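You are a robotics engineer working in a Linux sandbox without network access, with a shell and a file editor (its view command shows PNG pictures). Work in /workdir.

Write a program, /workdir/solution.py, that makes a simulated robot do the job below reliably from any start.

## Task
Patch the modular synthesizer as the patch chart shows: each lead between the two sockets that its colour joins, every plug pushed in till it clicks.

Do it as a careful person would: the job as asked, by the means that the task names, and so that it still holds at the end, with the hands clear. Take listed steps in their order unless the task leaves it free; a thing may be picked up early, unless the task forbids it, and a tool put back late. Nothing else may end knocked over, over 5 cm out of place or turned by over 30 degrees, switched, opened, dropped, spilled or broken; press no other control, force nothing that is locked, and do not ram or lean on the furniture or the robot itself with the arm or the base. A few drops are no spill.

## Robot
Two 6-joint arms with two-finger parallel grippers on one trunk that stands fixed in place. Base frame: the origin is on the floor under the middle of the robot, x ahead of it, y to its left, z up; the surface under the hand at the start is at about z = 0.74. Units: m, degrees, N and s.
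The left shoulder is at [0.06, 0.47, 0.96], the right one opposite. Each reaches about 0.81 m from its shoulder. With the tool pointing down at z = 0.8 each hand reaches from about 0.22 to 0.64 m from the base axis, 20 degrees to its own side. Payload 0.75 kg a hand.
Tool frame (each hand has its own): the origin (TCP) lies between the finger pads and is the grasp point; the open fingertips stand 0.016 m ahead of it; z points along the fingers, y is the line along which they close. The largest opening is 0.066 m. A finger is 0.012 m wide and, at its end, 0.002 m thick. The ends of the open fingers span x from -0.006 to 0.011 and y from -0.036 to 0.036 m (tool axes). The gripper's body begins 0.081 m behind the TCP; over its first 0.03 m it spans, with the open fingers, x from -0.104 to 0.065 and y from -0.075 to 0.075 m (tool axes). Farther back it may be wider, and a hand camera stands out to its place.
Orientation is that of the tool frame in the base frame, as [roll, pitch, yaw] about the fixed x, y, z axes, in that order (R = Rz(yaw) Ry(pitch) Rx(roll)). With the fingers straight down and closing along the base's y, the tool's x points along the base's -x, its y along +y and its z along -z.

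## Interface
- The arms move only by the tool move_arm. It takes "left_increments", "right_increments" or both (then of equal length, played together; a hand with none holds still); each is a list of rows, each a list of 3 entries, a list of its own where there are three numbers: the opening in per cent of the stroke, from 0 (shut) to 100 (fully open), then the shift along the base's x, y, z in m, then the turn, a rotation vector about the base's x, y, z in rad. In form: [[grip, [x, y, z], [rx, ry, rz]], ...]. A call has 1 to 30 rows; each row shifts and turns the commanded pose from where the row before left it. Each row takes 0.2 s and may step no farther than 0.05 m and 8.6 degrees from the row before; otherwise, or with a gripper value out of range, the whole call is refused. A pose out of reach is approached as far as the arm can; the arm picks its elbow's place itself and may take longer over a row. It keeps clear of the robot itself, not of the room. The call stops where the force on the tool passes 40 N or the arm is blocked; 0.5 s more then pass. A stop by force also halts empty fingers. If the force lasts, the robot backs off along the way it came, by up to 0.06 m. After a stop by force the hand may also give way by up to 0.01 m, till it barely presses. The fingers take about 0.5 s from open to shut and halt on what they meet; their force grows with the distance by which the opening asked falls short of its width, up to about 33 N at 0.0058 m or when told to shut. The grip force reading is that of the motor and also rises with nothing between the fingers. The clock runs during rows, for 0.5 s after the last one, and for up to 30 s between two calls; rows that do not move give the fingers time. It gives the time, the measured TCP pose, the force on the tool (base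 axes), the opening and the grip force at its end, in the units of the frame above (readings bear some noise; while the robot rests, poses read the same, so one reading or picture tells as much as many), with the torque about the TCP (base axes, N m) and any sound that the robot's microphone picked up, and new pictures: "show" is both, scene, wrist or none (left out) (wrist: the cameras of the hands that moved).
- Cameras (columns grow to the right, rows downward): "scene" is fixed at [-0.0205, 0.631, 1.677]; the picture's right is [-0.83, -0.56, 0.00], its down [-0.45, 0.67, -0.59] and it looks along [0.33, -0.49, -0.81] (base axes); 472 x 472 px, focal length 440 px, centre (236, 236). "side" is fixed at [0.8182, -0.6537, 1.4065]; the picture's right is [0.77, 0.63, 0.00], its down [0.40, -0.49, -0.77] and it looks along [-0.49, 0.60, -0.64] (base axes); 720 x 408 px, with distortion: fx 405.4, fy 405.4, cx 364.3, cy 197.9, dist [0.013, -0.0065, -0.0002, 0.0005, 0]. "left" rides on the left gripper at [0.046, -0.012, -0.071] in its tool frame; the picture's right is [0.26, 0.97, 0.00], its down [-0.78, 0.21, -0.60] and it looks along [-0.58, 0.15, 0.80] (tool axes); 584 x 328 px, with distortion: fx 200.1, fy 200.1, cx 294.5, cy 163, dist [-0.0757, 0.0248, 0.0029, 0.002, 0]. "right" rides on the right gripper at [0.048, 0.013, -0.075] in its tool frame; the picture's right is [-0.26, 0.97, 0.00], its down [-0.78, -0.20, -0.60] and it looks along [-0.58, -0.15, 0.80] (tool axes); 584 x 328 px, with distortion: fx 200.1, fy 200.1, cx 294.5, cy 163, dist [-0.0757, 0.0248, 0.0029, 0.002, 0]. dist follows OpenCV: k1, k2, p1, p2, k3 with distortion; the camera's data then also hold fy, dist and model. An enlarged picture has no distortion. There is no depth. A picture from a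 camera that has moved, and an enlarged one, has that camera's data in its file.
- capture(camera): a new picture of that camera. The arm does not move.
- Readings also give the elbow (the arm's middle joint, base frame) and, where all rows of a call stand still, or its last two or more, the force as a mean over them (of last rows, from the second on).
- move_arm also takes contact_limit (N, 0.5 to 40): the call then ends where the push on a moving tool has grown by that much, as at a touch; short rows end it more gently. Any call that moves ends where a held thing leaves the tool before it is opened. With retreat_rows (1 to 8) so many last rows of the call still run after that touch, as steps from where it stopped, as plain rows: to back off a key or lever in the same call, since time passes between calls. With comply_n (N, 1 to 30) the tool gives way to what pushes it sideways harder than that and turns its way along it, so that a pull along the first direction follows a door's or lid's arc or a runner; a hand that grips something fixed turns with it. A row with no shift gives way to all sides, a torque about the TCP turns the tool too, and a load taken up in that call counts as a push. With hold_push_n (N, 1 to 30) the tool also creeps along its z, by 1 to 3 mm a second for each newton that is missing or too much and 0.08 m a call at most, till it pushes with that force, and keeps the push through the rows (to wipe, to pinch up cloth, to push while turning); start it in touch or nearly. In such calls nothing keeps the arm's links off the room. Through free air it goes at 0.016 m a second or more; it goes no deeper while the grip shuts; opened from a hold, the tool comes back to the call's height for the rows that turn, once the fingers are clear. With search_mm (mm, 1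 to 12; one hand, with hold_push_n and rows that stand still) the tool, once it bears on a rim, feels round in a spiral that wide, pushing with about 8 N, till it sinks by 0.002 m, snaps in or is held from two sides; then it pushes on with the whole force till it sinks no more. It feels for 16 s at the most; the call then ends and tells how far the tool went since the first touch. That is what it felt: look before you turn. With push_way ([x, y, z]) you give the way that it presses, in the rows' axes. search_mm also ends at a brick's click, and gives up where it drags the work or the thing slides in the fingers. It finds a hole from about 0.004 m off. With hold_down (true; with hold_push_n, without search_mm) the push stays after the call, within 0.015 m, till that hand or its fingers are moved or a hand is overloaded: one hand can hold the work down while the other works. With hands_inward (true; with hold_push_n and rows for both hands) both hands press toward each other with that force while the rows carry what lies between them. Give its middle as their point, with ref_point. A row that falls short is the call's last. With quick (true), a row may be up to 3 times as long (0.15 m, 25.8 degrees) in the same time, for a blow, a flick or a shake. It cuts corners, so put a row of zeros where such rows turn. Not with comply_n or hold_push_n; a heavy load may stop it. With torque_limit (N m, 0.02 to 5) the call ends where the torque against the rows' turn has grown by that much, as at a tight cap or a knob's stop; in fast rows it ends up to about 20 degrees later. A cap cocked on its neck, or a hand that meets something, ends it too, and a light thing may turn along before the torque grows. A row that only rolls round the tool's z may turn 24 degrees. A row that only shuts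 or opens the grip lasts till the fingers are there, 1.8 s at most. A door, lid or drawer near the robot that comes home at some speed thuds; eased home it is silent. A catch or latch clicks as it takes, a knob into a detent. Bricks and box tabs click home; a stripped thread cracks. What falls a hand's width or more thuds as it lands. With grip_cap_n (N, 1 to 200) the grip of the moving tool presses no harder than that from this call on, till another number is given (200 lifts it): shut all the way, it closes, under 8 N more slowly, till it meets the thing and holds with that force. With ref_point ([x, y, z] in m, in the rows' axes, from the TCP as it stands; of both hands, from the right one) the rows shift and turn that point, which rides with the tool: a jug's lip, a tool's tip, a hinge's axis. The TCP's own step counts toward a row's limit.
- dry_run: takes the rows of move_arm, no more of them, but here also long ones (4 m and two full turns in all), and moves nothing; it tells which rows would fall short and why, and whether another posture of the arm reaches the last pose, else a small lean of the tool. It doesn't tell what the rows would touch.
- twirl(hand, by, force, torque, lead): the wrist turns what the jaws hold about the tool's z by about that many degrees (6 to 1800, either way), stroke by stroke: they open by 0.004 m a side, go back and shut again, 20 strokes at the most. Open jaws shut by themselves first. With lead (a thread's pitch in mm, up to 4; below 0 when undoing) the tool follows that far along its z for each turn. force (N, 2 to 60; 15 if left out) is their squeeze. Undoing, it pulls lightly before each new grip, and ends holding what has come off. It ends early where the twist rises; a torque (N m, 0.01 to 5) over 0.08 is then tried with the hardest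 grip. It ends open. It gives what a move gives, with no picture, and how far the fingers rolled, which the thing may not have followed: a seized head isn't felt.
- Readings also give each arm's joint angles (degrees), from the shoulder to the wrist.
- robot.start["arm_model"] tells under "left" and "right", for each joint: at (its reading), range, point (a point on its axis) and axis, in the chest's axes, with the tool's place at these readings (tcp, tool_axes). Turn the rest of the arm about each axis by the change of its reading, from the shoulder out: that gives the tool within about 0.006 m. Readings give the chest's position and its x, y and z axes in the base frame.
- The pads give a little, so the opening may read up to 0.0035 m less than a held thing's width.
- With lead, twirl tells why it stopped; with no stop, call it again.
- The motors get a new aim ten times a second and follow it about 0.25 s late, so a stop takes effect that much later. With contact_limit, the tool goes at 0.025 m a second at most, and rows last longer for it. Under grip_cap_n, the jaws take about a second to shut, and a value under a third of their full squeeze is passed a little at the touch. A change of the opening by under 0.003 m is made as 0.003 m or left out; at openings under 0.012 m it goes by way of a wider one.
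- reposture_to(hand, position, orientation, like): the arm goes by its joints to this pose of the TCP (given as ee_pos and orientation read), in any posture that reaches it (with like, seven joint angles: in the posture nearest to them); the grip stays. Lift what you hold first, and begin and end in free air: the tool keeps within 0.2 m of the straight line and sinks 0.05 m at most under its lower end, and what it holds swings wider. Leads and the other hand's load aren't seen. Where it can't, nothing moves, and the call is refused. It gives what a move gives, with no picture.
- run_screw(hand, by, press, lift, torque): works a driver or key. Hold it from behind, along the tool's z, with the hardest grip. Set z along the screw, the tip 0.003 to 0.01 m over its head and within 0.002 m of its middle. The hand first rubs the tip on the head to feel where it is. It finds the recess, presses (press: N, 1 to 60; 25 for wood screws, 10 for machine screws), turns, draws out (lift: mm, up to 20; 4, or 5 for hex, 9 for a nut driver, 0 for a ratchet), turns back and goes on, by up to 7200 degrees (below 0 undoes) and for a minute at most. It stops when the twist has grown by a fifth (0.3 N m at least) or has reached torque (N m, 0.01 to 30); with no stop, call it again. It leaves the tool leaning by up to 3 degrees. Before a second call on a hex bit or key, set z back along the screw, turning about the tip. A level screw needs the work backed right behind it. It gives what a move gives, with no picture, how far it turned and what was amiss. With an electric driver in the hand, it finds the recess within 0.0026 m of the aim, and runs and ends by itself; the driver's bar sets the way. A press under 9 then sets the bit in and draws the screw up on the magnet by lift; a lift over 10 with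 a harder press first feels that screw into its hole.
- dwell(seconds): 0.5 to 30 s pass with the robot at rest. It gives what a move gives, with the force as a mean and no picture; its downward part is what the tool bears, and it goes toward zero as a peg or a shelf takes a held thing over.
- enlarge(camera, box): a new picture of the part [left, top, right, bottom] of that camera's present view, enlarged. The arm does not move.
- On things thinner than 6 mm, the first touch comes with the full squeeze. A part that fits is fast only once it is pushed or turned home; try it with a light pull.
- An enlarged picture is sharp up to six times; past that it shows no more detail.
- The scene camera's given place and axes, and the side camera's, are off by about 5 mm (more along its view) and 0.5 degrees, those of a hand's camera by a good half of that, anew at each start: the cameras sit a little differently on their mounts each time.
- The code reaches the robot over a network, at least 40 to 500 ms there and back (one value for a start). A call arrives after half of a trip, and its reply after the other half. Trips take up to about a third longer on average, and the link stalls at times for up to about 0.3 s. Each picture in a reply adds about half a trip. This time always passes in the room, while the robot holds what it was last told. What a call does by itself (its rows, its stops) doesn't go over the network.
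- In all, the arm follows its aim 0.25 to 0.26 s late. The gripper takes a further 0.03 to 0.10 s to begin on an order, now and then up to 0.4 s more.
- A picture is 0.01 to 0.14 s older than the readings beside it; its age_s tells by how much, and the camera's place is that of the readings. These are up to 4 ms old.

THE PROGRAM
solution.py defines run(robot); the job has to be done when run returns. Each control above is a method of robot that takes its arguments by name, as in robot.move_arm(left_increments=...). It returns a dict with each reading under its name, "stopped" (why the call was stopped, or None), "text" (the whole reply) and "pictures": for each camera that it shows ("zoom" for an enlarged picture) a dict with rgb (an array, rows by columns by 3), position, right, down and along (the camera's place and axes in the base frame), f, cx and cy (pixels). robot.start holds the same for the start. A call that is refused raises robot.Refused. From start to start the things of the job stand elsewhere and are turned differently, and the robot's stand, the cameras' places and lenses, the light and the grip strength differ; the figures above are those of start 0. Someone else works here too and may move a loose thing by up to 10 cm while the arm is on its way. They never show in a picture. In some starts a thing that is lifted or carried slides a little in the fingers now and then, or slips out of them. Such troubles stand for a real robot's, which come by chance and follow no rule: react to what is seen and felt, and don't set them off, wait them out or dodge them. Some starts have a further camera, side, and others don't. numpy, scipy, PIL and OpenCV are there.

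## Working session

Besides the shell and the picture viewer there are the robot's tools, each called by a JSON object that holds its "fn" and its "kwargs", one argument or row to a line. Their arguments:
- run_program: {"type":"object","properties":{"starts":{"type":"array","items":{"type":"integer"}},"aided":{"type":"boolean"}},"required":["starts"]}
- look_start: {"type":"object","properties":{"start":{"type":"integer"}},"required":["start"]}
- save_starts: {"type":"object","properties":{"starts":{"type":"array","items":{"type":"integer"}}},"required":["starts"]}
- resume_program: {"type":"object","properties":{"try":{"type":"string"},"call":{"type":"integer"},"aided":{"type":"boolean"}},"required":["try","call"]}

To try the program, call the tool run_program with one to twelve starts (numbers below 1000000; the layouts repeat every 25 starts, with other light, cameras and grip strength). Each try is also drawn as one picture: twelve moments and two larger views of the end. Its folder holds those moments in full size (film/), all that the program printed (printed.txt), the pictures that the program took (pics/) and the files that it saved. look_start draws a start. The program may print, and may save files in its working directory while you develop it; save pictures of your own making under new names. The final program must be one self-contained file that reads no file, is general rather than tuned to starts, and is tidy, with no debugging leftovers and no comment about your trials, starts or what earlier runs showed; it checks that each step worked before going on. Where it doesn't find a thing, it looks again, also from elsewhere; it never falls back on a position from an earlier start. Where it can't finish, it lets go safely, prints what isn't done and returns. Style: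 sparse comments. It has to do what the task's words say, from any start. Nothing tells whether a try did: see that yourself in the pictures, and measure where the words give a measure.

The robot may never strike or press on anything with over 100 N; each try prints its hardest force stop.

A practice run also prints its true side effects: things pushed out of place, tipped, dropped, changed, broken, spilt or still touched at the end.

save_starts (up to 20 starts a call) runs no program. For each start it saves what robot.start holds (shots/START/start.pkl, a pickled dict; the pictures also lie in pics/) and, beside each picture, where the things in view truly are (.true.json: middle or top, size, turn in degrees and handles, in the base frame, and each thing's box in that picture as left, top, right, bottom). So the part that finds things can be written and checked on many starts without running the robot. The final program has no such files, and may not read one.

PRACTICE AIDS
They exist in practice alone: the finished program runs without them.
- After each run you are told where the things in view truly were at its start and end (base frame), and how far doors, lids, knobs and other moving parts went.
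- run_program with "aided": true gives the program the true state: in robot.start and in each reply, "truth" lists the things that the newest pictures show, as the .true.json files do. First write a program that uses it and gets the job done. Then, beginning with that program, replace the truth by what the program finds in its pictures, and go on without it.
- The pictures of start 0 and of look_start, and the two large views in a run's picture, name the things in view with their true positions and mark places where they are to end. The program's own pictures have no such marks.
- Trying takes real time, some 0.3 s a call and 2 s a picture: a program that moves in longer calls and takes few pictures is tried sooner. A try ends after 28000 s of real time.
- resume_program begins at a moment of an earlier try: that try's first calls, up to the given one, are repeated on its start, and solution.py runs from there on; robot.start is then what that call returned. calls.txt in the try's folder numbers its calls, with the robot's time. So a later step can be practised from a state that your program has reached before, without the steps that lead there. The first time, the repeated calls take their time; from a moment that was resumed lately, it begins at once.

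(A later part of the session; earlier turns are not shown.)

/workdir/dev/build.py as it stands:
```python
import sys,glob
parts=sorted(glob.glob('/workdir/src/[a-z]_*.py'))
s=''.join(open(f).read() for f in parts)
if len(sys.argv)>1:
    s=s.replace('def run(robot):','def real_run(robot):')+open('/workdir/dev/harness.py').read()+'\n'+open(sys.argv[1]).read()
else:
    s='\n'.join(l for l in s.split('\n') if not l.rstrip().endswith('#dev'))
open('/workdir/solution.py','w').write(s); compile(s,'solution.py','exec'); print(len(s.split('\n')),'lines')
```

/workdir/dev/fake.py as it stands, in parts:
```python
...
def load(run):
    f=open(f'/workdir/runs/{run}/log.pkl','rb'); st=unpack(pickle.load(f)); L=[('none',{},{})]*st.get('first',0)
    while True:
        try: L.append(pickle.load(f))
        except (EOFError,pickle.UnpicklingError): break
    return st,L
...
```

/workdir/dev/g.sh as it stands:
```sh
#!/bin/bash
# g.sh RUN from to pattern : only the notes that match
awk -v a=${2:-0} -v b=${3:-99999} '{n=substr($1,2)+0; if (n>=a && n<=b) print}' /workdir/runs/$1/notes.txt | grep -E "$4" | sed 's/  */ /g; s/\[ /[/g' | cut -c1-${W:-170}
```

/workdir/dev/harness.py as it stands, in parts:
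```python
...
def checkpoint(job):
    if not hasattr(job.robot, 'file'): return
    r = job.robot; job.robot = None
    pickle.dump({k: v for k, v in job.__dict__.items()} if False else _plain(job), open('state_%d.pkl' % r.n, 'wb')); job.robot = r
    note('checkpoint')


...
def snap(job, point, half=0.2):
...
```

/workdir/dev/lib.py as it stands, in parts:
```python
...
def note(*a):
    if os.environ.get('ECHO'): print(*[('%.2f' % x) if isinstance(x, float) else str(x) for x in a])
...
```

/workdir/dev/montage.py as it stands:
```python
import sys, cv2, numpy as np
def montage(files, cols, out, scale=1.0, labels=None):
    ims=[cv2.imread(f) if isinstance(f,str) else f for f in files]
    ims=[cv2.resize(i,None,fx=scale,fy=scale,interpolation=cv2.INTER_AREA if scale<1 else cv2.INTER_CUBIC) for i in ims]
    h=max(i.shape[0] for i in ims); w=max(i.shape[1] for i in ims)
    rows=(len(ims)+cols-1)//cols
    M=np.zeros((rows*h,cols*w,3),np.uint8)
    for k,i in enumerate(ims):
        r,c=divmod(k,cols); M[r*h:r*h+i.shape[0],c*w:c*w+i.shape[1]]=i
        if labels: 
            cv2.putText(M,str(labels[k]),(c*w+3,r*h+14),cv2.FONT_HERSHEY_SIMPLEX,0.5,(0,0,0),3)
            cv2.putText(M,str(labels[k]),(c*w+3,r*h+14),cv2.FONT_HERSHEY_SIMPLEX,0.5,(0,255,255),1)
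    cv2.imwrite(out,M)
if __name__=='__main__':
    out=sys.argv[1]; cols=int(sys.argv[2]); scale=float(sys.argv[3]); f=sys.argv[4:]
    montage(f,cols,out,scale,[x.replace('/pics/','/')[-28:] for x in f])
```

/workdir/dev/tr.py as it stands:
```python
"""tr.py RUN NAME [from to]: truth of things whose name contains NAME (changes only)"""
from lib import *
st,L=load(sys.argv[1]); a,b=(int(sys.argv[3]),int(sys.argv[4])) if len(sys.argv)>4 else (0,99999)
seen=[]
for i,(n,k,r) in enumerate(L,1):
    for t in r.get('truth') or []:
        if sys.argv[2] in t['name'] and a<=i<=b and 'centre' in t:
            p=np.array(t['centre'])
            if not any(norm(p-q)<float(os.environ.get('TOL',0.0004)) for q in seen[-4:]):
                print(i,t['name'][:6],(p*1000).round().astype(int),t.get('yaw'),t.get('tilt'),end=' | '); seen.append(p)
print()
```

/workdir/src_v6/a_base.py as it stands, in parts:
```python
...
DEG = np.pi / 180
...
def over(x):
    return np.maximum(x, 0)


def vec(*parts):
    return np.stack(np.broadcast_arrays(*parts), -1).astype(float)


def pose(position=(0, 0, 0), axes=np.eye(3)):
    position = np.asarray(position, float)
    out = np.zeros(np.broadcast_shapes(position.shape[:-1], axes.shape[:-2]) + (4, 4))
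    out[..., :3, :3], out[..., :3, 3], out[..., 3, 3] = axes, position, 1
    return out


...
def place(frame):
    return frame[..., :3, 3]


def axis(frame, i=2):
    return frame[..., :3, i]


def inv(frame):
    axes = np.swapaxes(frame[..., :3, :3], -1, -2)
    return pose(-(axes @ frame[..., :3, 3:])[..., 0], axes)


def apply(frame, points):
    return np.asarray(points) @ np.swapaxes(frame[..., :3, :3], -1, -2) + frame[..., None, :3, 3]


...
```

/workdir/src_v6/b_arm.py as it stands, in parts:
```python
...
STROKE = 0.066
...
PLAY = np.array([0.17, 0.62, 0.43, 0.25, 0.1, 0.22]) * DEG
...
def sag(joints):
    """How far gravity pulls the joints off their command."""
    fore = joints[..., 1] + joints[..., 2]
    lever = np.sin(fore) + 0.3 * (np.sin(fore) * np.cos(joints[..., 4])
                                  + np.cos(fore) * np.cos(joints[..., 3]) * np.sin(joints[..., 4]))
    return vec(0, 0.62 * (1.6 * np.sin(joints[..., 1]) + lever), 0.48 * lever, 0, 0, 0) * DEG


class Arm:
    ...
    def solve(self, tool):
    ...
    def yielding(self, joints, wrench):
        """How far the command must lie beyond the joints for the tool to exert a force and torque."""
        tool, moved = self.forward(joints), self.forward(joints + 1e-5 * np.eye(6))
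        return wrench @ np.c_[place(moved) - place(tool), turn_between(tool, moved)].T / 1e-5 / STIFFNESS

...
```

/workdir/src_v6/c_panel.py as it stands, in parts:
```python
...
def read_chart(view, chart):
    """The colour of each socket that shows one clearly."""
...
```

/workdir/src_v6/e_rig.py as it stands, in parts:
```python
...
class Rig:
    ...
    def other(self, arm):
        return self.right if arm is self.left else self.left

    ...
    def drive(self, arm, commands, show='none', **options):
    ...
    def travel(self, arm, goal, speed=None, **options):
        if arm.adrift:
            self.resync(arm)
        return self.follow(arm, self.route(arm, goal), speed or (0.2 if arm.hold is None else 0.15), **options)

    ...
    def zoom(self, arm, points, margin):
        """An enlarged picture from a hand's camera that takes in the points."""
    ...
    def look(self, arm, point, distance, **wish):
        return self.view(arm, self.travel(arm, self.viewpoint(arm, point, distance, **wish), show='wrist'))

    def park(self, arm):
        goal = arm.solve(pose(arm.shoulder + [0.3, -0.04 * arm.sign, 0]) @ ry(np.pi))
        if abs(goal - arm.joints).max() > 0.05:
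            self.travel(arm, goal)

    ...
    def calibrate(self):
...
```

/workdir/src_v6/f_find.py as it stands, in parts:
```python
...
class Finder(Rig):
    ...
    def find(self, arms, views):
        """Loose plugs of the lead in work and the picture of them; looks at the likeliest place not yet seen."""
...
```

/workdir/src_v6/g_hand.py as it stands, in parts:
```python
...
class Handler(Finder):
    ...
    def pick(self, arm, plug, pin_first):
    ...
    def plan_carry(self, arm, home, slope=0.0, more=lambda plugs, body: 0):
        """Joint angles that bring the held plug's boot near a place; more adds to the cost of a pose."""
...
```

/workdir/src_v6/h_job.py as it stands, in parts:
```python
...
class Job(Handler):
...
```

```bash
cd /workdir/dev; for s in 4 6 31 56 81 106 7 32 57 82 107; do echo "== $s"; W=130 ./g.sh 021_start$s 0 9999 'VAR|TOW|TROUBLE|HOISTED' | sed 's/ *\[[0-9]* [0-9]*s\] //' ; done | cut -c1-110
```

```text
== 4
VAR 0 0 0.02 2 [631.62 78.37 747.55]
TOW 0.10 [547.05 187.54 827.29] [0.2 1.2 2.6] 4.80
TOW 0.17 [547.98 256.3 822.47] [9.6 -6.7 -3.4] 4.80
TOW 0.24 [549.57 325.46 819.57] [7.1 -4.5 -4.1] 4.80
TOW 0.31 [550.34 394.3 817.65] [7.3 -3.5 -3.6] 4.80
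TOW 0.38 [552.53 463.08 817.17] [6.9 -2.2 -3. ] 4.80
TOW 0.45 [554. 531.7 815.9] [3. -1. -2.9] 4.80
HOISTED
== 6
VAR 0 0 0.02 2 [591.64 -160.17 747.32]
TOW 0.10 [598.63 -161.34 815.67] [3.2 4.5 -4.4] 4.90
TOW 0.17 [590.27 -207.46 807.18] [7. 10.3 -5. ] 4.90
TOW 0.24 [585.02 -257.74 801.25] [6.5 8.3 -3.9] 4.90
TOW 0.31 [582.07 -304.7 795.78] [6.1 8.2 -4.8] 4.90
TOW 0.38 [570.85 -322.28 788.02] [1.4 15. -5. ] 4.90
TOW 0.45 [562.57 -340. 780.25] [2.2 15.8 -5.4] 4.90
TROUBLE the right arm fell short: stopped in row 27 (right hand): the arm was blocked; the commanded pose is n
== 31
VAR 0 25 0.02 2 [591.83 -160.94 747.16]
TOW 0.10 [614.87 -145.66 809.99] [3.5 6. -4.6] 5.00
TOW 0.17 [626.47 -169.86 805.49] [-20. -2.2 -0.5] 5.10
TOW 0.24 [639.8 -188.99 800.45] [-21.6 -1.3 -0.6] 5.10
TOW 0.31 [646.61 -197.49 794.33] [-16.5 3.7 -0.9] 5.10
TROUBLE a straight move is out of reach
TROUBLE the right arm fell short: stopped in row 17 (right hand): the force on the tool passed its limit at 40
== 56
VAR 0 0 0.09 2 [591.29 -160.53 747.57]
TOW 0.10 [592.9 -150.59 874.81] [10.3 11. -4.5] 5.20
TOW 0.17 [581.17 -192.8 861.49] [6.4 12.5 -5.4] 5.10
TOW 0.24 [568.42 -229.45 848.61] [3.9 12.9 -6.2] 5.00
TOW 0.31 [564.1 -276.93 841.53] [5.6 8.5 -5.3] 5.00
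TOW 0.38 [558.46 -313.77 832.74] [4.7 12.2 -5.4] 5.00
TOW 0.45 [548.21 -331.75 822.48] [2.8 15.7 -6.6] 5.00
TROUBLE the right arm fell short: stopped in row 25 (right hand): the arm was blocked; the commanded pose is n
== 81
VAR 1 0 0.02 2 [611.84 -121.52 747.81]
TOW 0.10 [595.16 -155.77 807.96] [7.8 10.8 -6.4] 5.00
TOW 0.17 [591.5 -211.16 800.56] [7.6 9.1 -4.4] 5.00
TOW 0.24 [593.09 -270.41 798.51] [7.9 7.6 -4.3] 4.80
TOW 0.31 [600.04 -336.41 796.49] [7.5 4.6 -4. ] 4.80
TOW 0.38 [596.76 -368.38 790.67] [5.2 11.6 -6. ] 5.00
TOW 0.45 [592.24 -376.58 782.89] [1.8 16.8 -6.3] 4.80
TROUBLE the right arm fell short: stopped in row 29 (right hand): the arm was blocked; the commanded pose is n
== 106
VAR 1 25 0.09 2 [612.13 -120.99 747.95]
TOW 0.10 [647.25 -145.58 884.45] [13.3 10.7 -2.5] 4.80
TOW 0.17 [674.21 -191.16 883.56] [-14.7 -3.6 -1.5] 4.80
TOW 0.24 [697.3 -223.26 878.88] [-18.5 -4.1 -1.6] 4.80
TROUBLE a straight move is out of reach
TROUBLE the right arm fell short: stopped in row 15 (right hand): the force on the tool passed its limit at 40
== 7
VAR 0 0 0.02 1 [674.03 -289.11 746.84]
TOW 0.10 [523.54 -339.5 815.52] [13.5 6.4 -4.7] 4.80
TOW 0.17 [505.17 -407.21 813.02] [10.8 2.5 -2.2] 4.80
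TOW 0.24 [486.11 -472.36 810.23] [9.9 1.6 -3.5] 4.80
TOW 0.31 [466.92 -538.6 808.08] [8.7 0. -3.6] 4.80
TOW 0.38 [452.92 -586.47 804.18] [10.4 6.2 -5.3] 4.80
TROUBLE the right arm fell short: stopped in row 9 (right hand): the held thing left the tool; the commanded p
 J.inspect(arm); J.hoist(arm,view); note('HOISTED'); snap(J,corner+0.1*way,0.5)
== 32
VAR 0 25 0.02 1 [673.65 -289.14 747.23]
TOW 0.10 [558.33 -344.27 815.28] [5.4 2.7 -4.3] 4.80
TOW 0.17 [569.77 -412.97 812.81] [14. 3.9 -3.1] 4.80
TOW 0.24 [582.25 -478.87 815.26] [-12.8 -0.4 1.5] 4.80
TOW 0.31 [594.15 -539.54 815.02] [-10.8 2.4 1.3] 4.80
TOW 0.38 [609.65 -579.59 811.14] [-15.8 8.5 -0.4] 4.80
TROUBLE a straight move is out of reach
TROUBLE the right arm fell short: stopped in row 22 (right hand): the force on the tool passed its limit at 40
== 57
VAR 0 0 0.09 2 [672.92 -289.25 747.39]
TOW 0.10 [527.71 -342.58 886.74] [13.3 5.7 -2.9] 5.00
TOW 0.17 [505.71 -385.61 877.84] [13.5 11.8 -6.3] 5.00
TOW 0.24 [486.63 -437.82 873.75] [11.1 7.1 -4.8] 5.00
TOW 0.31 [470.75 -484.05 870.15] [10.8 7.9 -4.5] 5.00
TOW 0.38 [453. -549.21 868.94] [8.3 0.2 -1.9] 4.80
TOW 0.45 [444.69 -580.97 864.16] [6.3 12.8 -5.9] 5.00
TROUBLE the right arm fell short: stopped in row 23 (right hand): the held thing left the tool; the commanded 
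== 82
VAR 1 0 0.02 2 [694.06 -248.43 747.05]
TOW 0.10 [525.43 -348.1 816.21] [13. 3.4 -4.3] 4.90
TOW 0.17 [506.12 -404.44 812.69] [11.9 6.6 -4.4] 4.90
TOW 0.24 [488.09 -469.55 809.63] [9.6 1.7 -3. ] 4.80
TOW 0.31 [471.68 -520.31 806.06] [10.4 6.5 -5.7] 4.90
TOW 0.38 [461.76 -548.51 799.79] [11.8 15.6 -6. ] 5.00
TROUBLE the right arm fell short: stopped in row 11 (right hand): the held thing left the tool; the commanded 
 J.inspect(arm); J.hoist(arm,view); note('HOISTED'); snap(J,corner+0.1*way,0.5)
== 107
VAR 1 25 0.09 2 [689.2 -257.99 760.71]
TOW 0.10 [569.61 -350.24 885.19] [1.2 1.3 -3.7] 4.70
TOW 0.17 [580.6 -415.16 882.45] [10.9 3.8 -3.3] 4.70
TOW 0.24 [591.07 -476.04 880.63] [-10.5 0.5 -0.2] 4.70
TOW 0.31 [604.36 -520.35 878.76] [-14. 5. -0.9] 5.00
TOW 0.38 [621.84 -541.11 871.75] [-17.9 10. -2.9] 5.00
TROUBLE a straight move is out of reach
TROUBLE the right arm fell short: stopped in row 19 (right hand): the force on the tool passed its limit at 40
```

```bash
cd /workdir/dev; cat > q1.py <<'E'
import glob,cv2
from montage import montage
ims=[];lab=[]
for s in (6,81,7,82,57):
    fs=sorted(glob.glob(f'/workdir/runs/021_start{s}/snap_*.jpg'))
    if 'side' not in fs[0]: print(s,'scene'); continue
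    for f in fs[0:6:2]+fs[5:6]: ims.append(cv2.imread(f)); lab.append(f'{s} '+f.split('snap_')[1][:3])
print(ims[0].shape)
montage(ims,4,'/workdir/view/m2.png',0.65,lab)
E
python3 q1.py
```

```text
(411, 720, 3)
```

View /workdir/view/m2.png

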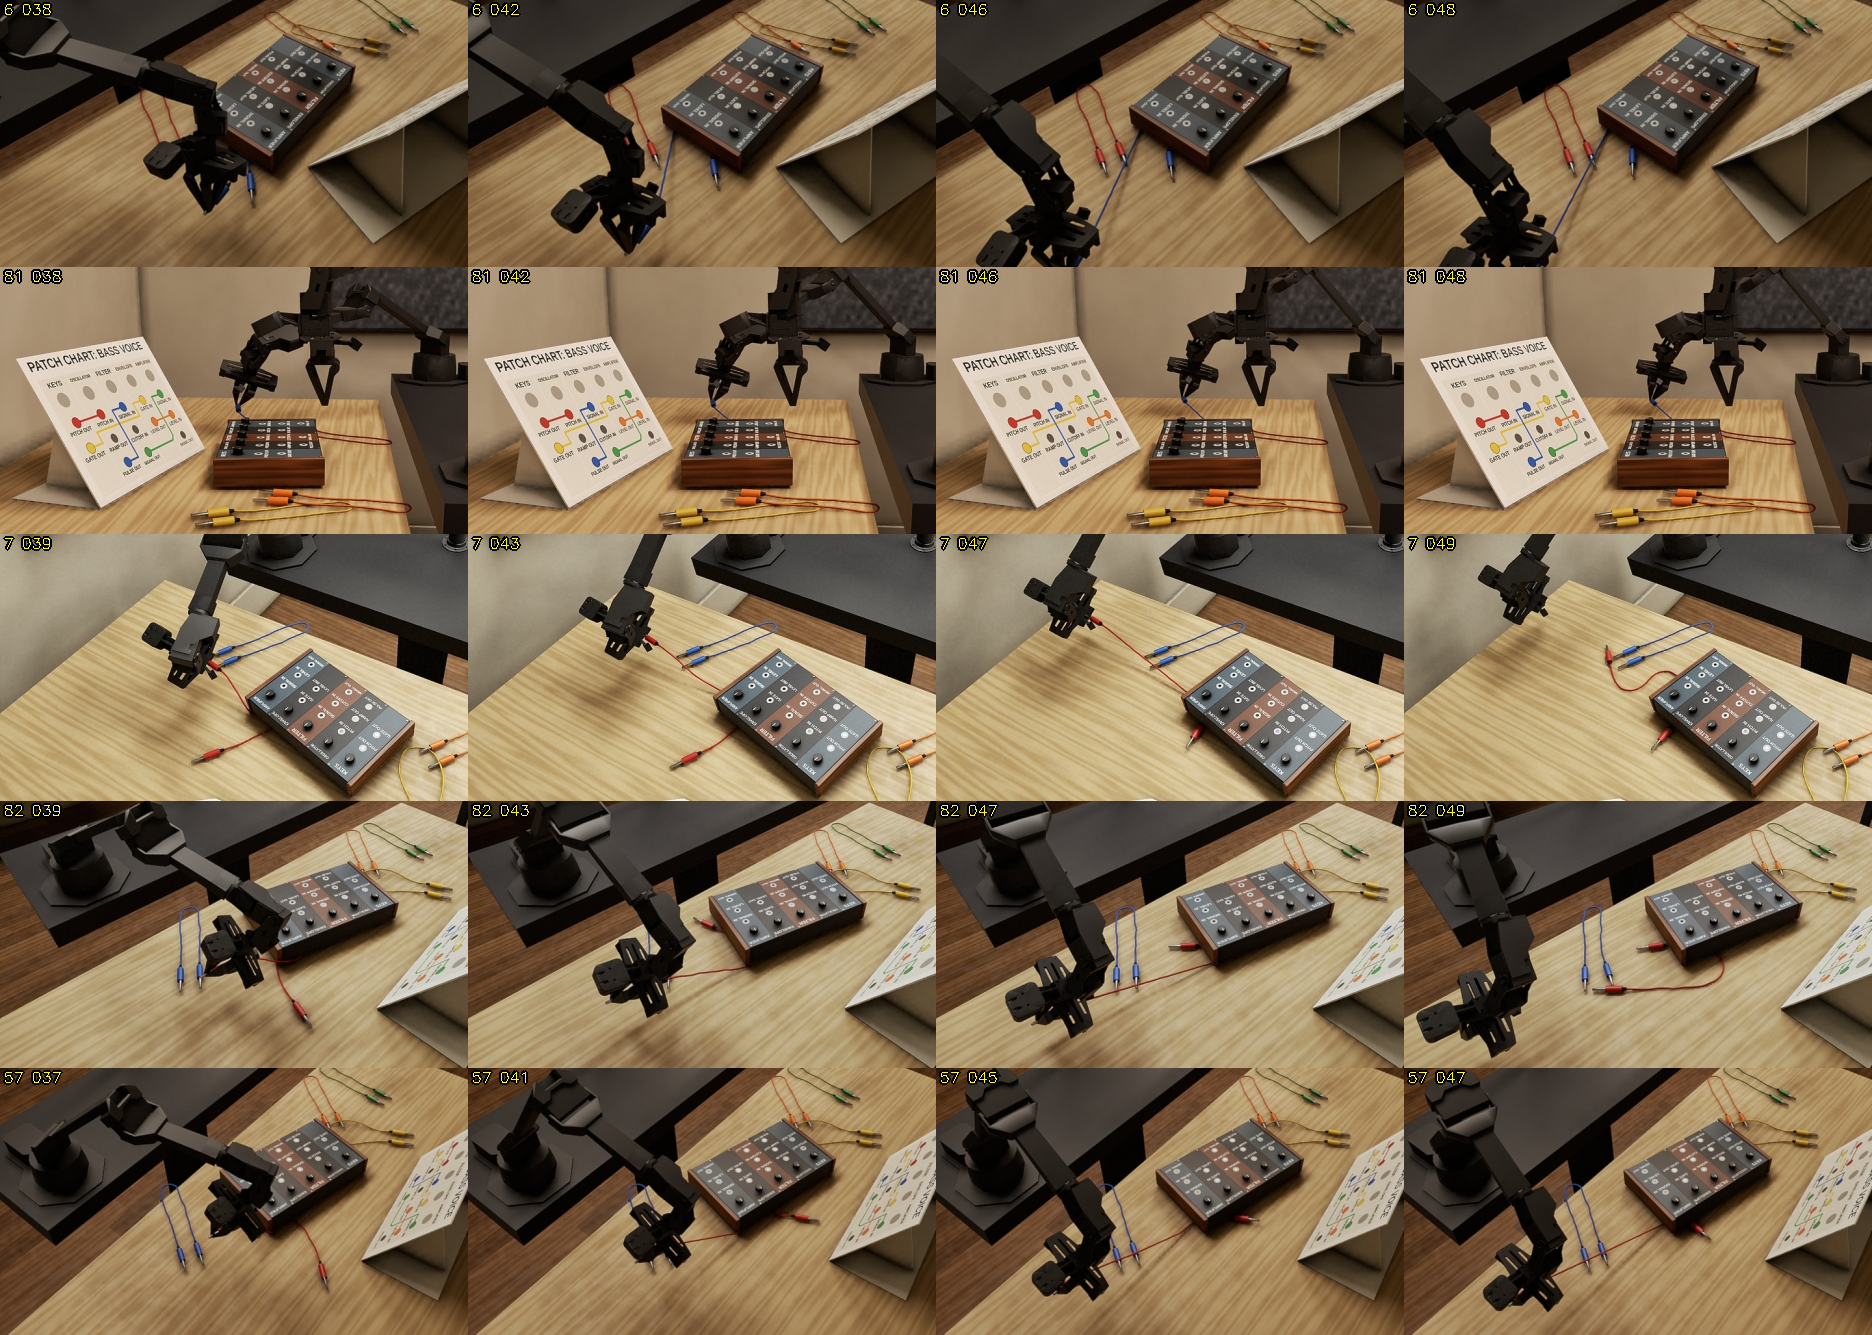

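```bash
cd /workdir/dev; cat > x15b.py <<'E'
def experiment(robot):
    J=Job(robot); J.calibrate(); J.patch=J.read_chart()
    arm=J.right; arm.grip=STROKE
    checkpoint(J)
    for k,(loc,az) in enumerate([((0.05,-0.178,-0.055),70),((-0.05,-0.178,-0.055),60),((-0.11,-0.14,-0.055),40)]):
        p=apply(J.panel,[loc])[0]
        try:
            v=J.look(arm,p,0.16,azimuth=az*DEG,tilt=75*DEG,roll=0,aim=-30*DEG)
            note('cam',apply(inv(J.panel),[place(v.pose)])*1000)
            v=J.zoom(arm,p,0.07); cv2.imwrite('under_%d.png'%k,v.rgb[...,::-1])
        except Failed as e: note('TROUBLE',e)
E
W=200 ./g.sh 020_start106 0 9999 'TROUBLE' | cut -c1-120 | head -12;  W=200 ./g.sh 020_start107 0 9999 'TROUBLE' | cut -c1-120 | head -8; TOL=0.004 python3 tr.py 020_start106 "amplifier knob";  TOL=0.004 python3 tr.py 020_start107 "amplifier knob"; TOL=0.002 python3 tr.py 020_start105 "amplifier knob"; cat /workdir/shots/6/pics/000_side.true.json | python3 -c "
import json,sys
T=json.load(sys.stdin); T=T if isinstance(T,list) else T.get('things',T)
for t in T:
    if t['name']=='modular synthesizer': print(t)"
python3 - <<'E'
import cv2,glob
im=cv2.imread(sorted(glob.glob('/workdir/runs/021_start81/snap_*.jpg'))[0]); c=im[250:370,300:540]
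im2=cv2.imread(sorted(glob.glob('/workdir/runs/021_start82/snap_*.jpg'))[5]); d=im2[170:290,320:560]
import numpy as np
cv2.imwrite('/workdir/view/m2.png',cv2.resize((255*(np.hstack([c,d])/255.)**0.6).astype('uint8'),None,fx=3.5,fy=3.5,interpolation=cv2.INTER_CUBIC))
E
```

```text
[37 116s] TROUBLE the right arm fell short: stopped in row 16 (right hand): the force on the tool passed its limit at 40
[39 117s] TROUBLE the plug cannot be passed on as the right hand holds it
[56 153s] TROUBLE the right arm fell short: stopped in row 30 (right hand): the arm was blocked; the commanded pose is n
[72 187s] TROUBLE the right arm fell short: stopped in row 30 (right hand): the arm was blocked; the commanded pose is n
[102 242s] TROUBLE the right arm fell short: stopped in row 7 (right hand): the held thing left the tool; the commanded 
[134 312s] TROUBLE the right hand missed the plug
[444 989s] TROUBLE the left hand missed the plug
[579 1267s] TROUBLE the right arm fell short: stopped in row 9 (right hand): the held thing left the tool; the commanded
[592 1294s] TROUBLE the right arm fell short: stopped in row 9 (right hand): the held thing left the tool; the commanded
[606 1320s] TROUBLE the right arm fell short: stopped in row 7 (right hand): the held thing left the tool; the commanded
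[619 1347s] TROUBLE the right arm fell short: stopped in row 8 (right hand): the held thing left the tool; the commanded
[633 1376s] TROUBLE the right arm fell short: stopped in row 8 (right hand): the held thing left the tool; the commanded
[124 299s] TROUBLE the right arm fell short: stopped in row 17 (right hand): the force on the tool passed its limit at 4
[126 300s] TROUBLE the plug cannot be passed on as the right hand holds it
[143 336s] TROUBLE the right arm fell short: stopped in row 27 (right hand): the force on the tool passed its limit at 4
[159 371s] TROUBLE the right arm fell short: stopped in row 30 (right hand): the held thing left the tool; the commanded
[172 396s] TROUBLE the right arm fell short: stopped in row 15 (right hand): the force on the tool passed its limit at 4
[184 420s] TROUBLE the right hand missed the plug
[201 453s] TROUBLE the plug cannot be passed on as the left hand holds it
[328 714s] TROUBLE the left hand missed the plug
22 modula [558 -18 807] None None | 579 modula [565 -19 807] None None | 592 modula [577 -18 807] None None | 752 modula [588 -17 807] None None | 
1 modula [ 525 -192  807] None None | 172 modula [ 484 -203  807] None None | 652 modula [ 479 -203  807] None None | 
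26 modula [ 594 -127  807] None None | 483 modula [569 -76 807] None None | 
{'name': 'modular synthesizer', 'centre': [0.482, 0.107, 0.771], 'size': [0.354, 0.216, 0.062], 'yaw': -84.0, 'tilt': 0, 'foot_top_z': [0.74, 0.802], 'box': [302, 158, 475, 307]}
```

View /workdir/view/m2.png

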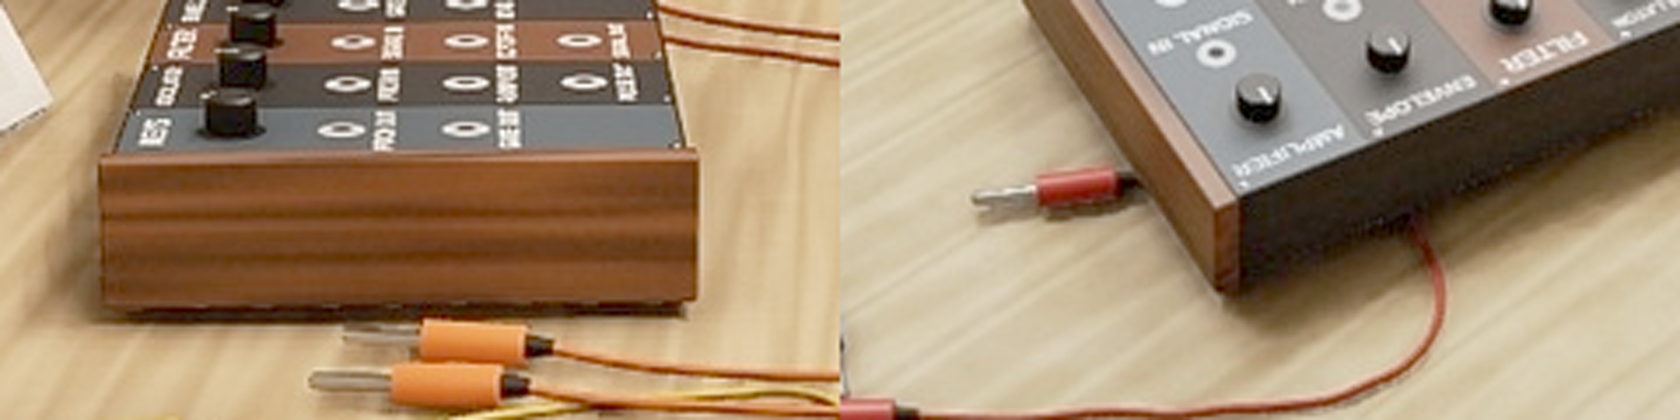

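```bash
cd /workdir; export OMP_NUM_THREADS=1
cat > dev/x15.py <<'E'
def tug(J,arm,tool,way,force,sway=2):
    joints = arm.solve(tool)
    friction = 0.8 * PLAY * np.sign(arm.solve(pose(0.004*way) @ tool) - joints) * [0, 1, 1, 0, 0, 0]
    turn, radius = np.arange(8) * np.pi / 4, sway * np.array([0.4, 0.8, 1, 1, 0.8, 0.5, 0.2, 0])
    commands = joints - arm.offset - sag(joints) + friction + arm.yielding(joints, np.c_[force*way+vec(radius * np.cos(turn), radius * np.sin(turn), 0), np.zeros((8,3))])
    commands += np.outer(over(1 - np.arange(1, 9) / 5), arm.command - commands[-1])
    return J.drive(arm, commands)

def experiment(robot):
    start=int(os.getcwd().split('start')[-1]); lay=start%25; var=start//25
    J=Job(robot); J.calibrate(); J.patch=J.read_chart()
    J.colour={6:'blue',7:'red'}[lay]
    plugs,view=J.find(J.arms,14)
    arm=J.right
    plugs.sort(key=lambda p:place(p)@axis(J.panel,1))
    plug=plugs[0]
    J.park(J.other(arm))
    if var%2:
        globals()['REAR_GRIP']=-0.0255; globals()['fits']=lambda o,h: 0.0025<o<0.008
    J.pick(arm,plug,not var%2)
    checkpoint(J)
    exit=apply(J.panel,[[-0.07 if lay==6 else 0.04,-0.19,0]])[0]
    def truth():
        r=robot.capture(camera='scene')
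        return [(t['name'][8:12],np.round(np.array(t['centre'])*1000).astype(int).tolist()) for t in r['truth'] if 'amplifier' in t['name'] or J.colour+' synthesizer plug' in t['name'] or t['name']=='modular synthesizer']
    try:
        J.travel(arm,J.plan_carry(arm,exit+0.12*Z,-75*DEG),0.06)
        base=arm.tool
        for force in (8,14,20,24,28,31,34,37,40):
            for _ in range(14):
                z=place(arm.tool)[2]; adv=0.025 if force==8 else 0.004
                tug(J,arm,pose((z+adv-place(base)[2])*Z)@base,Z,force)
                if place(arm.tool)[2]-z<0.0025: break
                if force>8: note('  on',force,place(arm.tool)*1000,arm.wrench[:3],truth())
            note('TUG',force,place(arm.tool)*1000,arm.wrench[:3],arm.opening*1000,truth())
            snap(J,exit+0.05*Z,0.25)
    except Failed as e:
        note('TROUBLE',e); snap(J,exit,0.25)
E
python3 dev/build.py dev/x15.py
```

```text
1992 lines
```

{"fn": "run_program", "kwargs": {
  "starts": [6,31,7,32],
  "aided": true
}}

```text
start 6: the program ran to its end; ended at 146 s after 47 calls; force stops 0; side effects: none; picture: runs/022_start6/film.png
truly, at the start (base frame, m): red synthesizer lead middle [0.3, -0.117, 0.743]; red synthesizer plug middle [0.445, -0.148, 0.747], turned 69.0 degrees; red synthesizer plug middle [0.429, -0.189, 0.747], turned 69.0 degrees; yellow synthesizer lead middle [0.401, 0.402, 0.743]; yellow synthesizer plug middle [0.529, 0.477, 0.747], turned 112.0 degrees; yellow synthesizer plug middle [0.546, 0.436, 0.747], turned 112.0 degrees; blue synthesizer lead middle [0.481, -0.075, 0.743]; blue synthesizer plug middle [0.621, -0.124, 0.747], turned 63.0 degrees; blue synthesizer plug middle [0.601, -0.163, 0.747], turned 63.0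 degrees; green synthesizer lead middle [0.406, 0.649, 0.743]; green synthesizer plug middle [0.552, 0.621, 0.747], turned 70.0 degrees; green synthesizer plug middle [0.537, 0.579, 0.747], turned 70.0 degrees; orange synthesizer lead middle [0.3, 0.361, 0.744]; orange synthesizer plug middle [0.449, 0.368, 0.748], turned 86.0 degrees; orange synthesizer plug middle [0.444, 0.324, 0.747], turned 84.0 degrees; modular synthesizer middle [0.482, 0.107, 0.771], turned -84.0 degrees
truly, at the end (base frame, m): red synthesizer lead middle [0.299, -0.117, 0.743]; red synthesizer plug middle [0.445, -0.147, 0.747], turned 72.0 degrees; red synthesizer plug middle [0.429, -0.189, 0.747], turned 69.0 degrees; yellow synthesizer lead middle [0.401, 0.402, 0.743]; yellow synthesizer plug middle [0.529, 0.477, 0.747], turned 112.0 degrees; yellow synthesizer plug middle [0.546, 0.436, 0.747], turned 112.0 degrees; blue synthesizer lead middle [0.41, -0.048, 0.767]; blue synthesizer plug middle [0.545, -0.093, 0.747], turned 52.0 degrees; blue synthesizer plug middle [0.365, -0.115, 0.751], turned 9.0 degrees; green synthesizer lead middle [0.406, 0.649, 0.743]; green synthesizer plug middle [0.552, 0.621, 0.747], turned 70.0 degrees; green synthesizer plug middle [0.537, 0.579, 0.747], turned 70.0 degrees; orange synthesizer lead middle [0.3, 0.361, 0.744]; orange synthesizer plug middle [0.449, 0.368, 0.748], turned 86.0 degrees; orange synthesizer plug middle [0.444, 0.324, 0.747], turned 84.0 degrees; modular keys knob middle [0.532, 0.244, 0.807], turned to 0.0 degrees (shut -135.0, open 135.0)
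truly, parts that move: modular keys knob turns from -135 (shut) to 135 (open) degrees: -0 at the start, -0 to -0 on the way, 0 at the end; modular oscillator knob turns from -135 (shut) to 135 (open) degrees: -0 at the start, -0 to -0 on the way, -0 at the end; modular envelope knob turns from -135 (shut) to 135 (open) degrees: -0 at the start, -0 to -0 on the way, -0 at the end; modular amplifier knob turns from -135 (shut) to 135 (open) degrees: -0 at the start, -0 to -0 on the way, 0 at the end

start 31: the program ran to its end; ended at 197 s after 82 calls; force stops 0; side effects: ms blue lead b is still touched; picture: runs/022_start31/film.png
truly, at the start (base frame, m): red synthesizer lead middle [0.3, -0.117, 0.743]; red synthesizer plug middle [0.445, -0.148, 0.747], turned 69.0 degrees; red synthesizer plug middle [0.429, -0.189, 0.747], turned 69.0 degrees; yellow synthesizer lead middle [0.401, 0.402, 0.743]; yellow synthesizer plug middle [0.529, 0.477, 0.747], turned 112.0 degrees; yellow synthesizer plug middle [0.546, 0.436, 0.747], turned 112.0 degrees; blue synthesizer lead middle [0.481, -0.075, 0.743]; blue synthesizer plug middle [0.621, -0.124, 0.747], turned 63.0 degrees; blue synthesizer plug middle [0.601, -0.163, 0.747], turned 63.0 degrees; green synthesizer lead middle [0.406, 0.649, 0.743]; green synthesizer plug middle [0.552, 0.621, 0.747], turned 70.0 degrees; green synthesizer plug middle [0.537, 0.579, 0.747], turned 70.0 degrees; orange synthesizer lead middle [0.3, 0.361, 0.744]; orange synthesizer plug middle [0.449, 0.368, 0.748], turned 86.0 degrees; orange synthesizer plug middle [0.444, 0.324, 0.747], turned 84.0 degrees; modular synthesizer middle [0.482, 0.107, 0.771], turned -84.0 degrees
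truly, at the end (base frame, m): red synthesizer lead middle [0.3, -0.117, 0.743]; red synthesizer plug middle [0.445, -0.148, 0.747], turned 69.0 degrees; red synthesizer plug middle [0.429, -0.189, 0.747], turned 69.0 degrees; yellow synthesizer lead middle [0.401, 0.402, 0.743]; yellow synthesizer plug middle [0.529, 0.477, 0.747], turned 112.0 degrees; yellow synthesizer plug middle [0.546, 0.436, 0.747], turned 112.0 degrees; blue synthesizer lead middle [0.426, -0.091, 0.946]; blue synthesizer plug middle [0.438, -0.009, 0.747], turned -4.0 degrees; blue synthesizer plug middle [0.432, -0.092, 1.209], turned 52.0 degrees; green synthesizer lead middle [0.406, 0.649, 0.743]; green synthesizer plug middle [0.552, 0.621, 0.747], turned 70.0 degrees; green synthesizer plug middle [0.537, 0.579, 0.747], turned 70.0 degrees; orange synthesizer lead middle [0.3, 0.361, 0.744]; orange synthesizer plug middle [0.449, 0.368, 0.748], turned 86.0 degrees; orange synthesizer plug middle [0.444, 0.324, 0.747], turned 84.0 degrees; modular keys knob middle [0.534, 0.245, 0.808], turned to 0.0 degrees (shut -135.0, open 135.0)
truly, parts that move: modular keys knob turns from -135 (shut) to 135 (open) degrees: -0 at the start, -0 to -0 on the way, 0 at the end; modular oscillator knob turns from -135 (shut) to 135 (open) degrees: -0 at the start, -0 to -0 on the way, -0 at the end; modular envelope knob turns from -135 (shut) to 135 (open) degrees: -0 at the start, -0 to -0 on the way, -0 at the end; modular amplifier knob turns from -135 (shut) to 135 (open) degrees: -0 at the start, -0 to -0 on the way, 0 at the end

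start 7: the program ran to its end; ended at 134 s after 48 calls; force stops 0; side effects: none; picture: runs/022_start7/film.png
truly, at the start (base frame, m): red synthesizer lead middle [0.56, -0.203, 0.743]; red synthesizer plug middle [0.7, -0.25, 0.747], turned 63.0 degrees; red synthesizer plug middle [0.68, -0.29, 0.747], turned 63.0 degrees; yellow synthesizer lead middle [0.54, 0.215, 0.745]; yellow synthesizer plug middle [0.657, 0.302, 0.747], turned 114.0 degrees; yellow synthesizer plug middle [0.675, 0.261, 0.747], turned 114.0 degrees; blue synthesizer lead middle [0.319, -0.336, 0.742]; blue synthesizer plug middle [0.455, -0.395, 0.747], turned 59.0 degrees; blue synthesizer plug middle [0.432, -0.432, 0.747], turned 59.0 degrees; green synthesizer lead middle [0.372, 0.435, 0.743]; green synthesizer plug middle [0.521, 0.438, 0.747], turned 83.0 degrees; green synthesizer plug middle [0.515, 0.394, 0.747], turned 83.0 degrees; orange synthesizer lead middle [0.345, 0.312, 0.743]; orange synthesizer plug middle [0.474, 0.239, 0.747], turned 52.0 degrees; orange synthesizer plug middle [0.447, 0.204, 0.747], turned 52.0 degrees; modular synthesizer middle [0.498, -0.048, 0.771], turned -105.0 degrees
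truly, at the end (base frame, m): red synthesizer lead middle [0.528, -0.22, 0.776]; red synthesizer plug middle [0.616, -0.129, 0.75], turned -23.0 degrees; red synthesizer plug middle [0.532, -0.356, 0.749], turned 112.0 degrees; yellow synthesizer lead middle [0.54, 0.215, 0.745]; yellow synthesizer plug middle [0.657, 0.302, 0.747], turned 114.0 degrees; yellow synthesizer plug middle [0.675, 0.261, 0.747], turned 114.0 degrees; blue synthesizer lead middle [0.319, -0.336, 0.742]; blue synthesizer plug middle [0.455, -0.395, 0.747], turned 59.0 degrees; blue synthesizer plug middle [0.432, -0.432, 0.747], turned 59.0 degrees; green synthesizer lead middle [0.372, 0.435, 0.743]; green synthesizer plug middle [0.521, 0.438, 0.747], turned 83.0 degrees; green synthesizer plug middle [0.515, 0.394, 0.747], turned 83.0 degrees; orange synthesizer lead middle [0.345, 0.312, 0.743]; orange synthesizer plug middle [0.474, 0.239, 0.747], turned 52.0 degrees; orange synthesizer plug middle [0.447, 0.204, 0.747], turned 52.0 degrees; modular amplifier knob middle [0.525, -0.192, 0.807], turned to -0.0 degrees (shut -135.0, open 135.0)
truly, parts that move: modular amplifier knob turns from -135 (shut) to 135 (open) degrees: -0 at the start, -0 to -0 on the way, -0 at the end; modular oscillator knob turns from -135 (shut) to 135 (open) degrees: -0 at the start, -0 to -0 on the way, -0 at the end; modular envelope knob turns from -135 (shut) to 135 (open) degrees: -0 at the start, -0 to -0 on the way, -0 at the end; modular keys knob turns from -135 (shut) to 135 (open) degrees: -0 at the start, -0 to -0 on the way, -0 at the end

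start 32: the program ran to its end; ended at 109 s after 36 calls; force stops 0; side effects: ms red lead b is still touched; picture: runs/022_start32/film.png
truly, at the start (base frame, m): red synthesizer lead middle [0.56, -0.203, 0.743]; red synthesizer plug middle [0.7, -0.25, 0.747], turned 63.0 degrees; red synthesizer plug middle [0.68, -0.29, 0.747], turned 63.0 degrees; yellow synthesizer lead middle [0.54, 0.215, 0.745]; yellow synthesizer plug middle [0.657, 0.302, 0.747], turned 114.0 degrees; yellow synthesizer plug middle [0.675, 0.261, 0.747], turned 114.0 degrees; blue synthesizer lead middle [0.319, -0.336, 0.742]; blue synthesizer plug middle [0.455, -0.395, 0.747], turned 59.0 degrees; blue synthesizer plug middle [0.432, -0.432, 0.747], turned 59.0 degrees; green synthesizer lead middle [0.372, 0.435, 0.743]; green synthesizer plug middle [0.521, 0.438, 0.747], turned 83.0 degrees; green synthesizer plug middle [0.515, 0.394, 0.747], turned 83.0 degrees; orange synthesizer lead middle [0.345, 0.312, 0.743]; orange synthesizer plug middle [0.474, 0.239, 0.747], turned 52.0 degrees; orange synthesizer plug middle [0.447, 0.204, 0.747], turned 52.0 degrees; modular amplifier knob middle [0.525, -0.192, 0.807], turned to -0.0 degrees (shut -135.0, open 135.0)
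truly, at the end (base frame, m): red synthesizer lead middle [0.563, -0.207, 0.749]; red synthesizer plug middle [0.7, -0.25, 0.747], turned 63.0 degrees; red synthesizer plug middle [0.682, -0.29, 0.789], turned 65.0 degrees; yellow synthesizer lead middle [0.54, 0.215, 0.745]; yellow synthesizer plug middle [0.657, 0.302, 0.747], turned 114.0 degrees; yellow synthesizer plug middle [0.675, 0.261, 0.747], turned 114.0 degrees; blue synthesizer lead middle [0.319, -0.336, 0.742]; blue synthesizer plug middle [0.455, -0.395, 0.747], turned 59.0 degrees; blue synthesizer plug middle [0.432, -0.432, 0.747], turned 59.0 degrees; green synthesizer lead middle [0.372, 0.435, 0.743]; green synthesizer plug middle [0.521, 0.438, 0.747], turned 83.0 degrees; green synthesizer plug middle [0.515, 0.394, 0.747], turned 83.0 degrees; orange synthesizer lead middle [0.345, 0.312, 0.743]; orange synthesizer plug middle [0.474, 0.239, 0.747], turned 52.0 degrees; orange synthesizer plug middle [0.447, 0.204, 0.747], turned 52.0 degrees; modular amplifier knob middle [0.525, -0.192, 0.807], turned to -0.0 degrees (shut -135.0, open 135.0)
truly, parts that move: modular amplifier knob turns from -135 (shut) to 135 (open) degrees: -0 at the start, -0 to -0 on the way, -0 at the end; modular oscillator knob turns from -135 (shut) to 135 (open) degrees: -0 at the start, -0 to -0 on the way, -0 at the end; modular envelope knob turns from -135 (shut) to 135 (open) degrees: -0 at the start, -0 to -0 on the way, -0 at the end; modular keys knob turns from -135 (shut) to 135 (open) degrees: -0 at the start, -0 to -0 on the way, -0 at the end; modular filter knob turns from -135 (shut) to 135 (open) degrees: -0 at the start, -0 to -0 on the way, -0 at the end
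<run_path>.Failed: the plug was not seen in the right hand
```

```bash
cd /workdir/dev; for s in 6 31 7 32; do echo "== $s"; W=220 ./g.sh 022_start$s 0 9999 'gripped|TUG|TROUBLE|  on|Error' | sed "s/ *\[[0-9]* [0-9]*s\] //; s/[',()]//g" ; done | cut -c1-170
```

```text
== 6
gripped right 4.90 [32.58 -0.8 -1.47]
TROUBLE the right arm fell short: stopped in row 4 right hand: the held thing left the tool; the commanded pose is now the measured one
== 31
gripped right 7.00 [-19.48 -3.11 18.23]
TUG 8 [416.85 -74.94 1057.7 ] [-5.1 -9.8 -22. ] 7.00 [thes [523 -99 747] thes [442 -81 1081] ampl [558 -18 807]]
TUG 14 [420.29 -75.54 1054.89] [3.5 10.3 -15.8] 7.00 [thes [523 -99 747] thes [444 -82 1080] ampl [558 -18 807]]
TUG 20 [420.31 -75.44 1055.81] [6.4 19.1 -17.5] 7.00 [thes [523 -99 747] thes [444 -81 1081] ampl [558 -18 807]]
TUG 24 [419.78 -75.93 1057.9 ] [1.2 5.3 -25.1] 7.00 [thes [523 -99 747] thes [443 -82 1083] ampl [559 -18 807]]
on 28 [421.63 -76.55 1064.74] [3.9 13.7 -23.6] [thes [514 -103 747] thes [444 -83 1090] ampl [561 -18 807]]
on 28 [420.5 -76.46 1069.58] [3.2 9.8 -26.2] [thes [510 -104 747] thes [443 -82 1095]]
on 28 [421.37 -76.87 1072.64] [2.5 8.4 -24.2] [thes [508 -107 748] thes [444 -83 1098]]
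on 28 [422.41 -78.87 1077.88] [0.8 3.6 -24.8] [thes [509 -110 747] thes [445 -85 1103]]
on 28 [422.96 -79.41 1088.14] [-1.2 -1.3 -24.6] [thes [505 -105 750] thes [446 -86 1114]]
on 28 [422.02 -79.23 1095.53] [-1.2 -2.3 -24.9] [thes [504 -102 747] thes [444 -86 1121]]
on 28 [422.05 -80.05 1107.08] [-1. -4.3 -24.2] [thes [500 -92 747] thes [444 -87 1133]]
on 28 [421.45 -82.29 1128.18] [-2.9 -5.3 -21. ] [thes [493 -69 747] thes [442 -87 1155]]
on 28 [420.04 -87.71 1162.53] [2.8 5.5 -11.5] [thes [474 -27 747] thes [440 -94 1189]]
on 28 [417.81 -93.46 1182.36] [-1.4 -1.8 -8.9] [thes [438 -9 747] thes [438 -98 1209]]
TROUBLE the right arm fell short: out of reach
== 7
gripped right 4.80 [30.9 -3.32 -4.16]
TROUBLE the right arm fell short: stopped in row 8 right hand: the held thing left the tool; the commanded pose is now the measured one
== 32
gripped right 6.40 [-21.97 -0.78 18.92]
```

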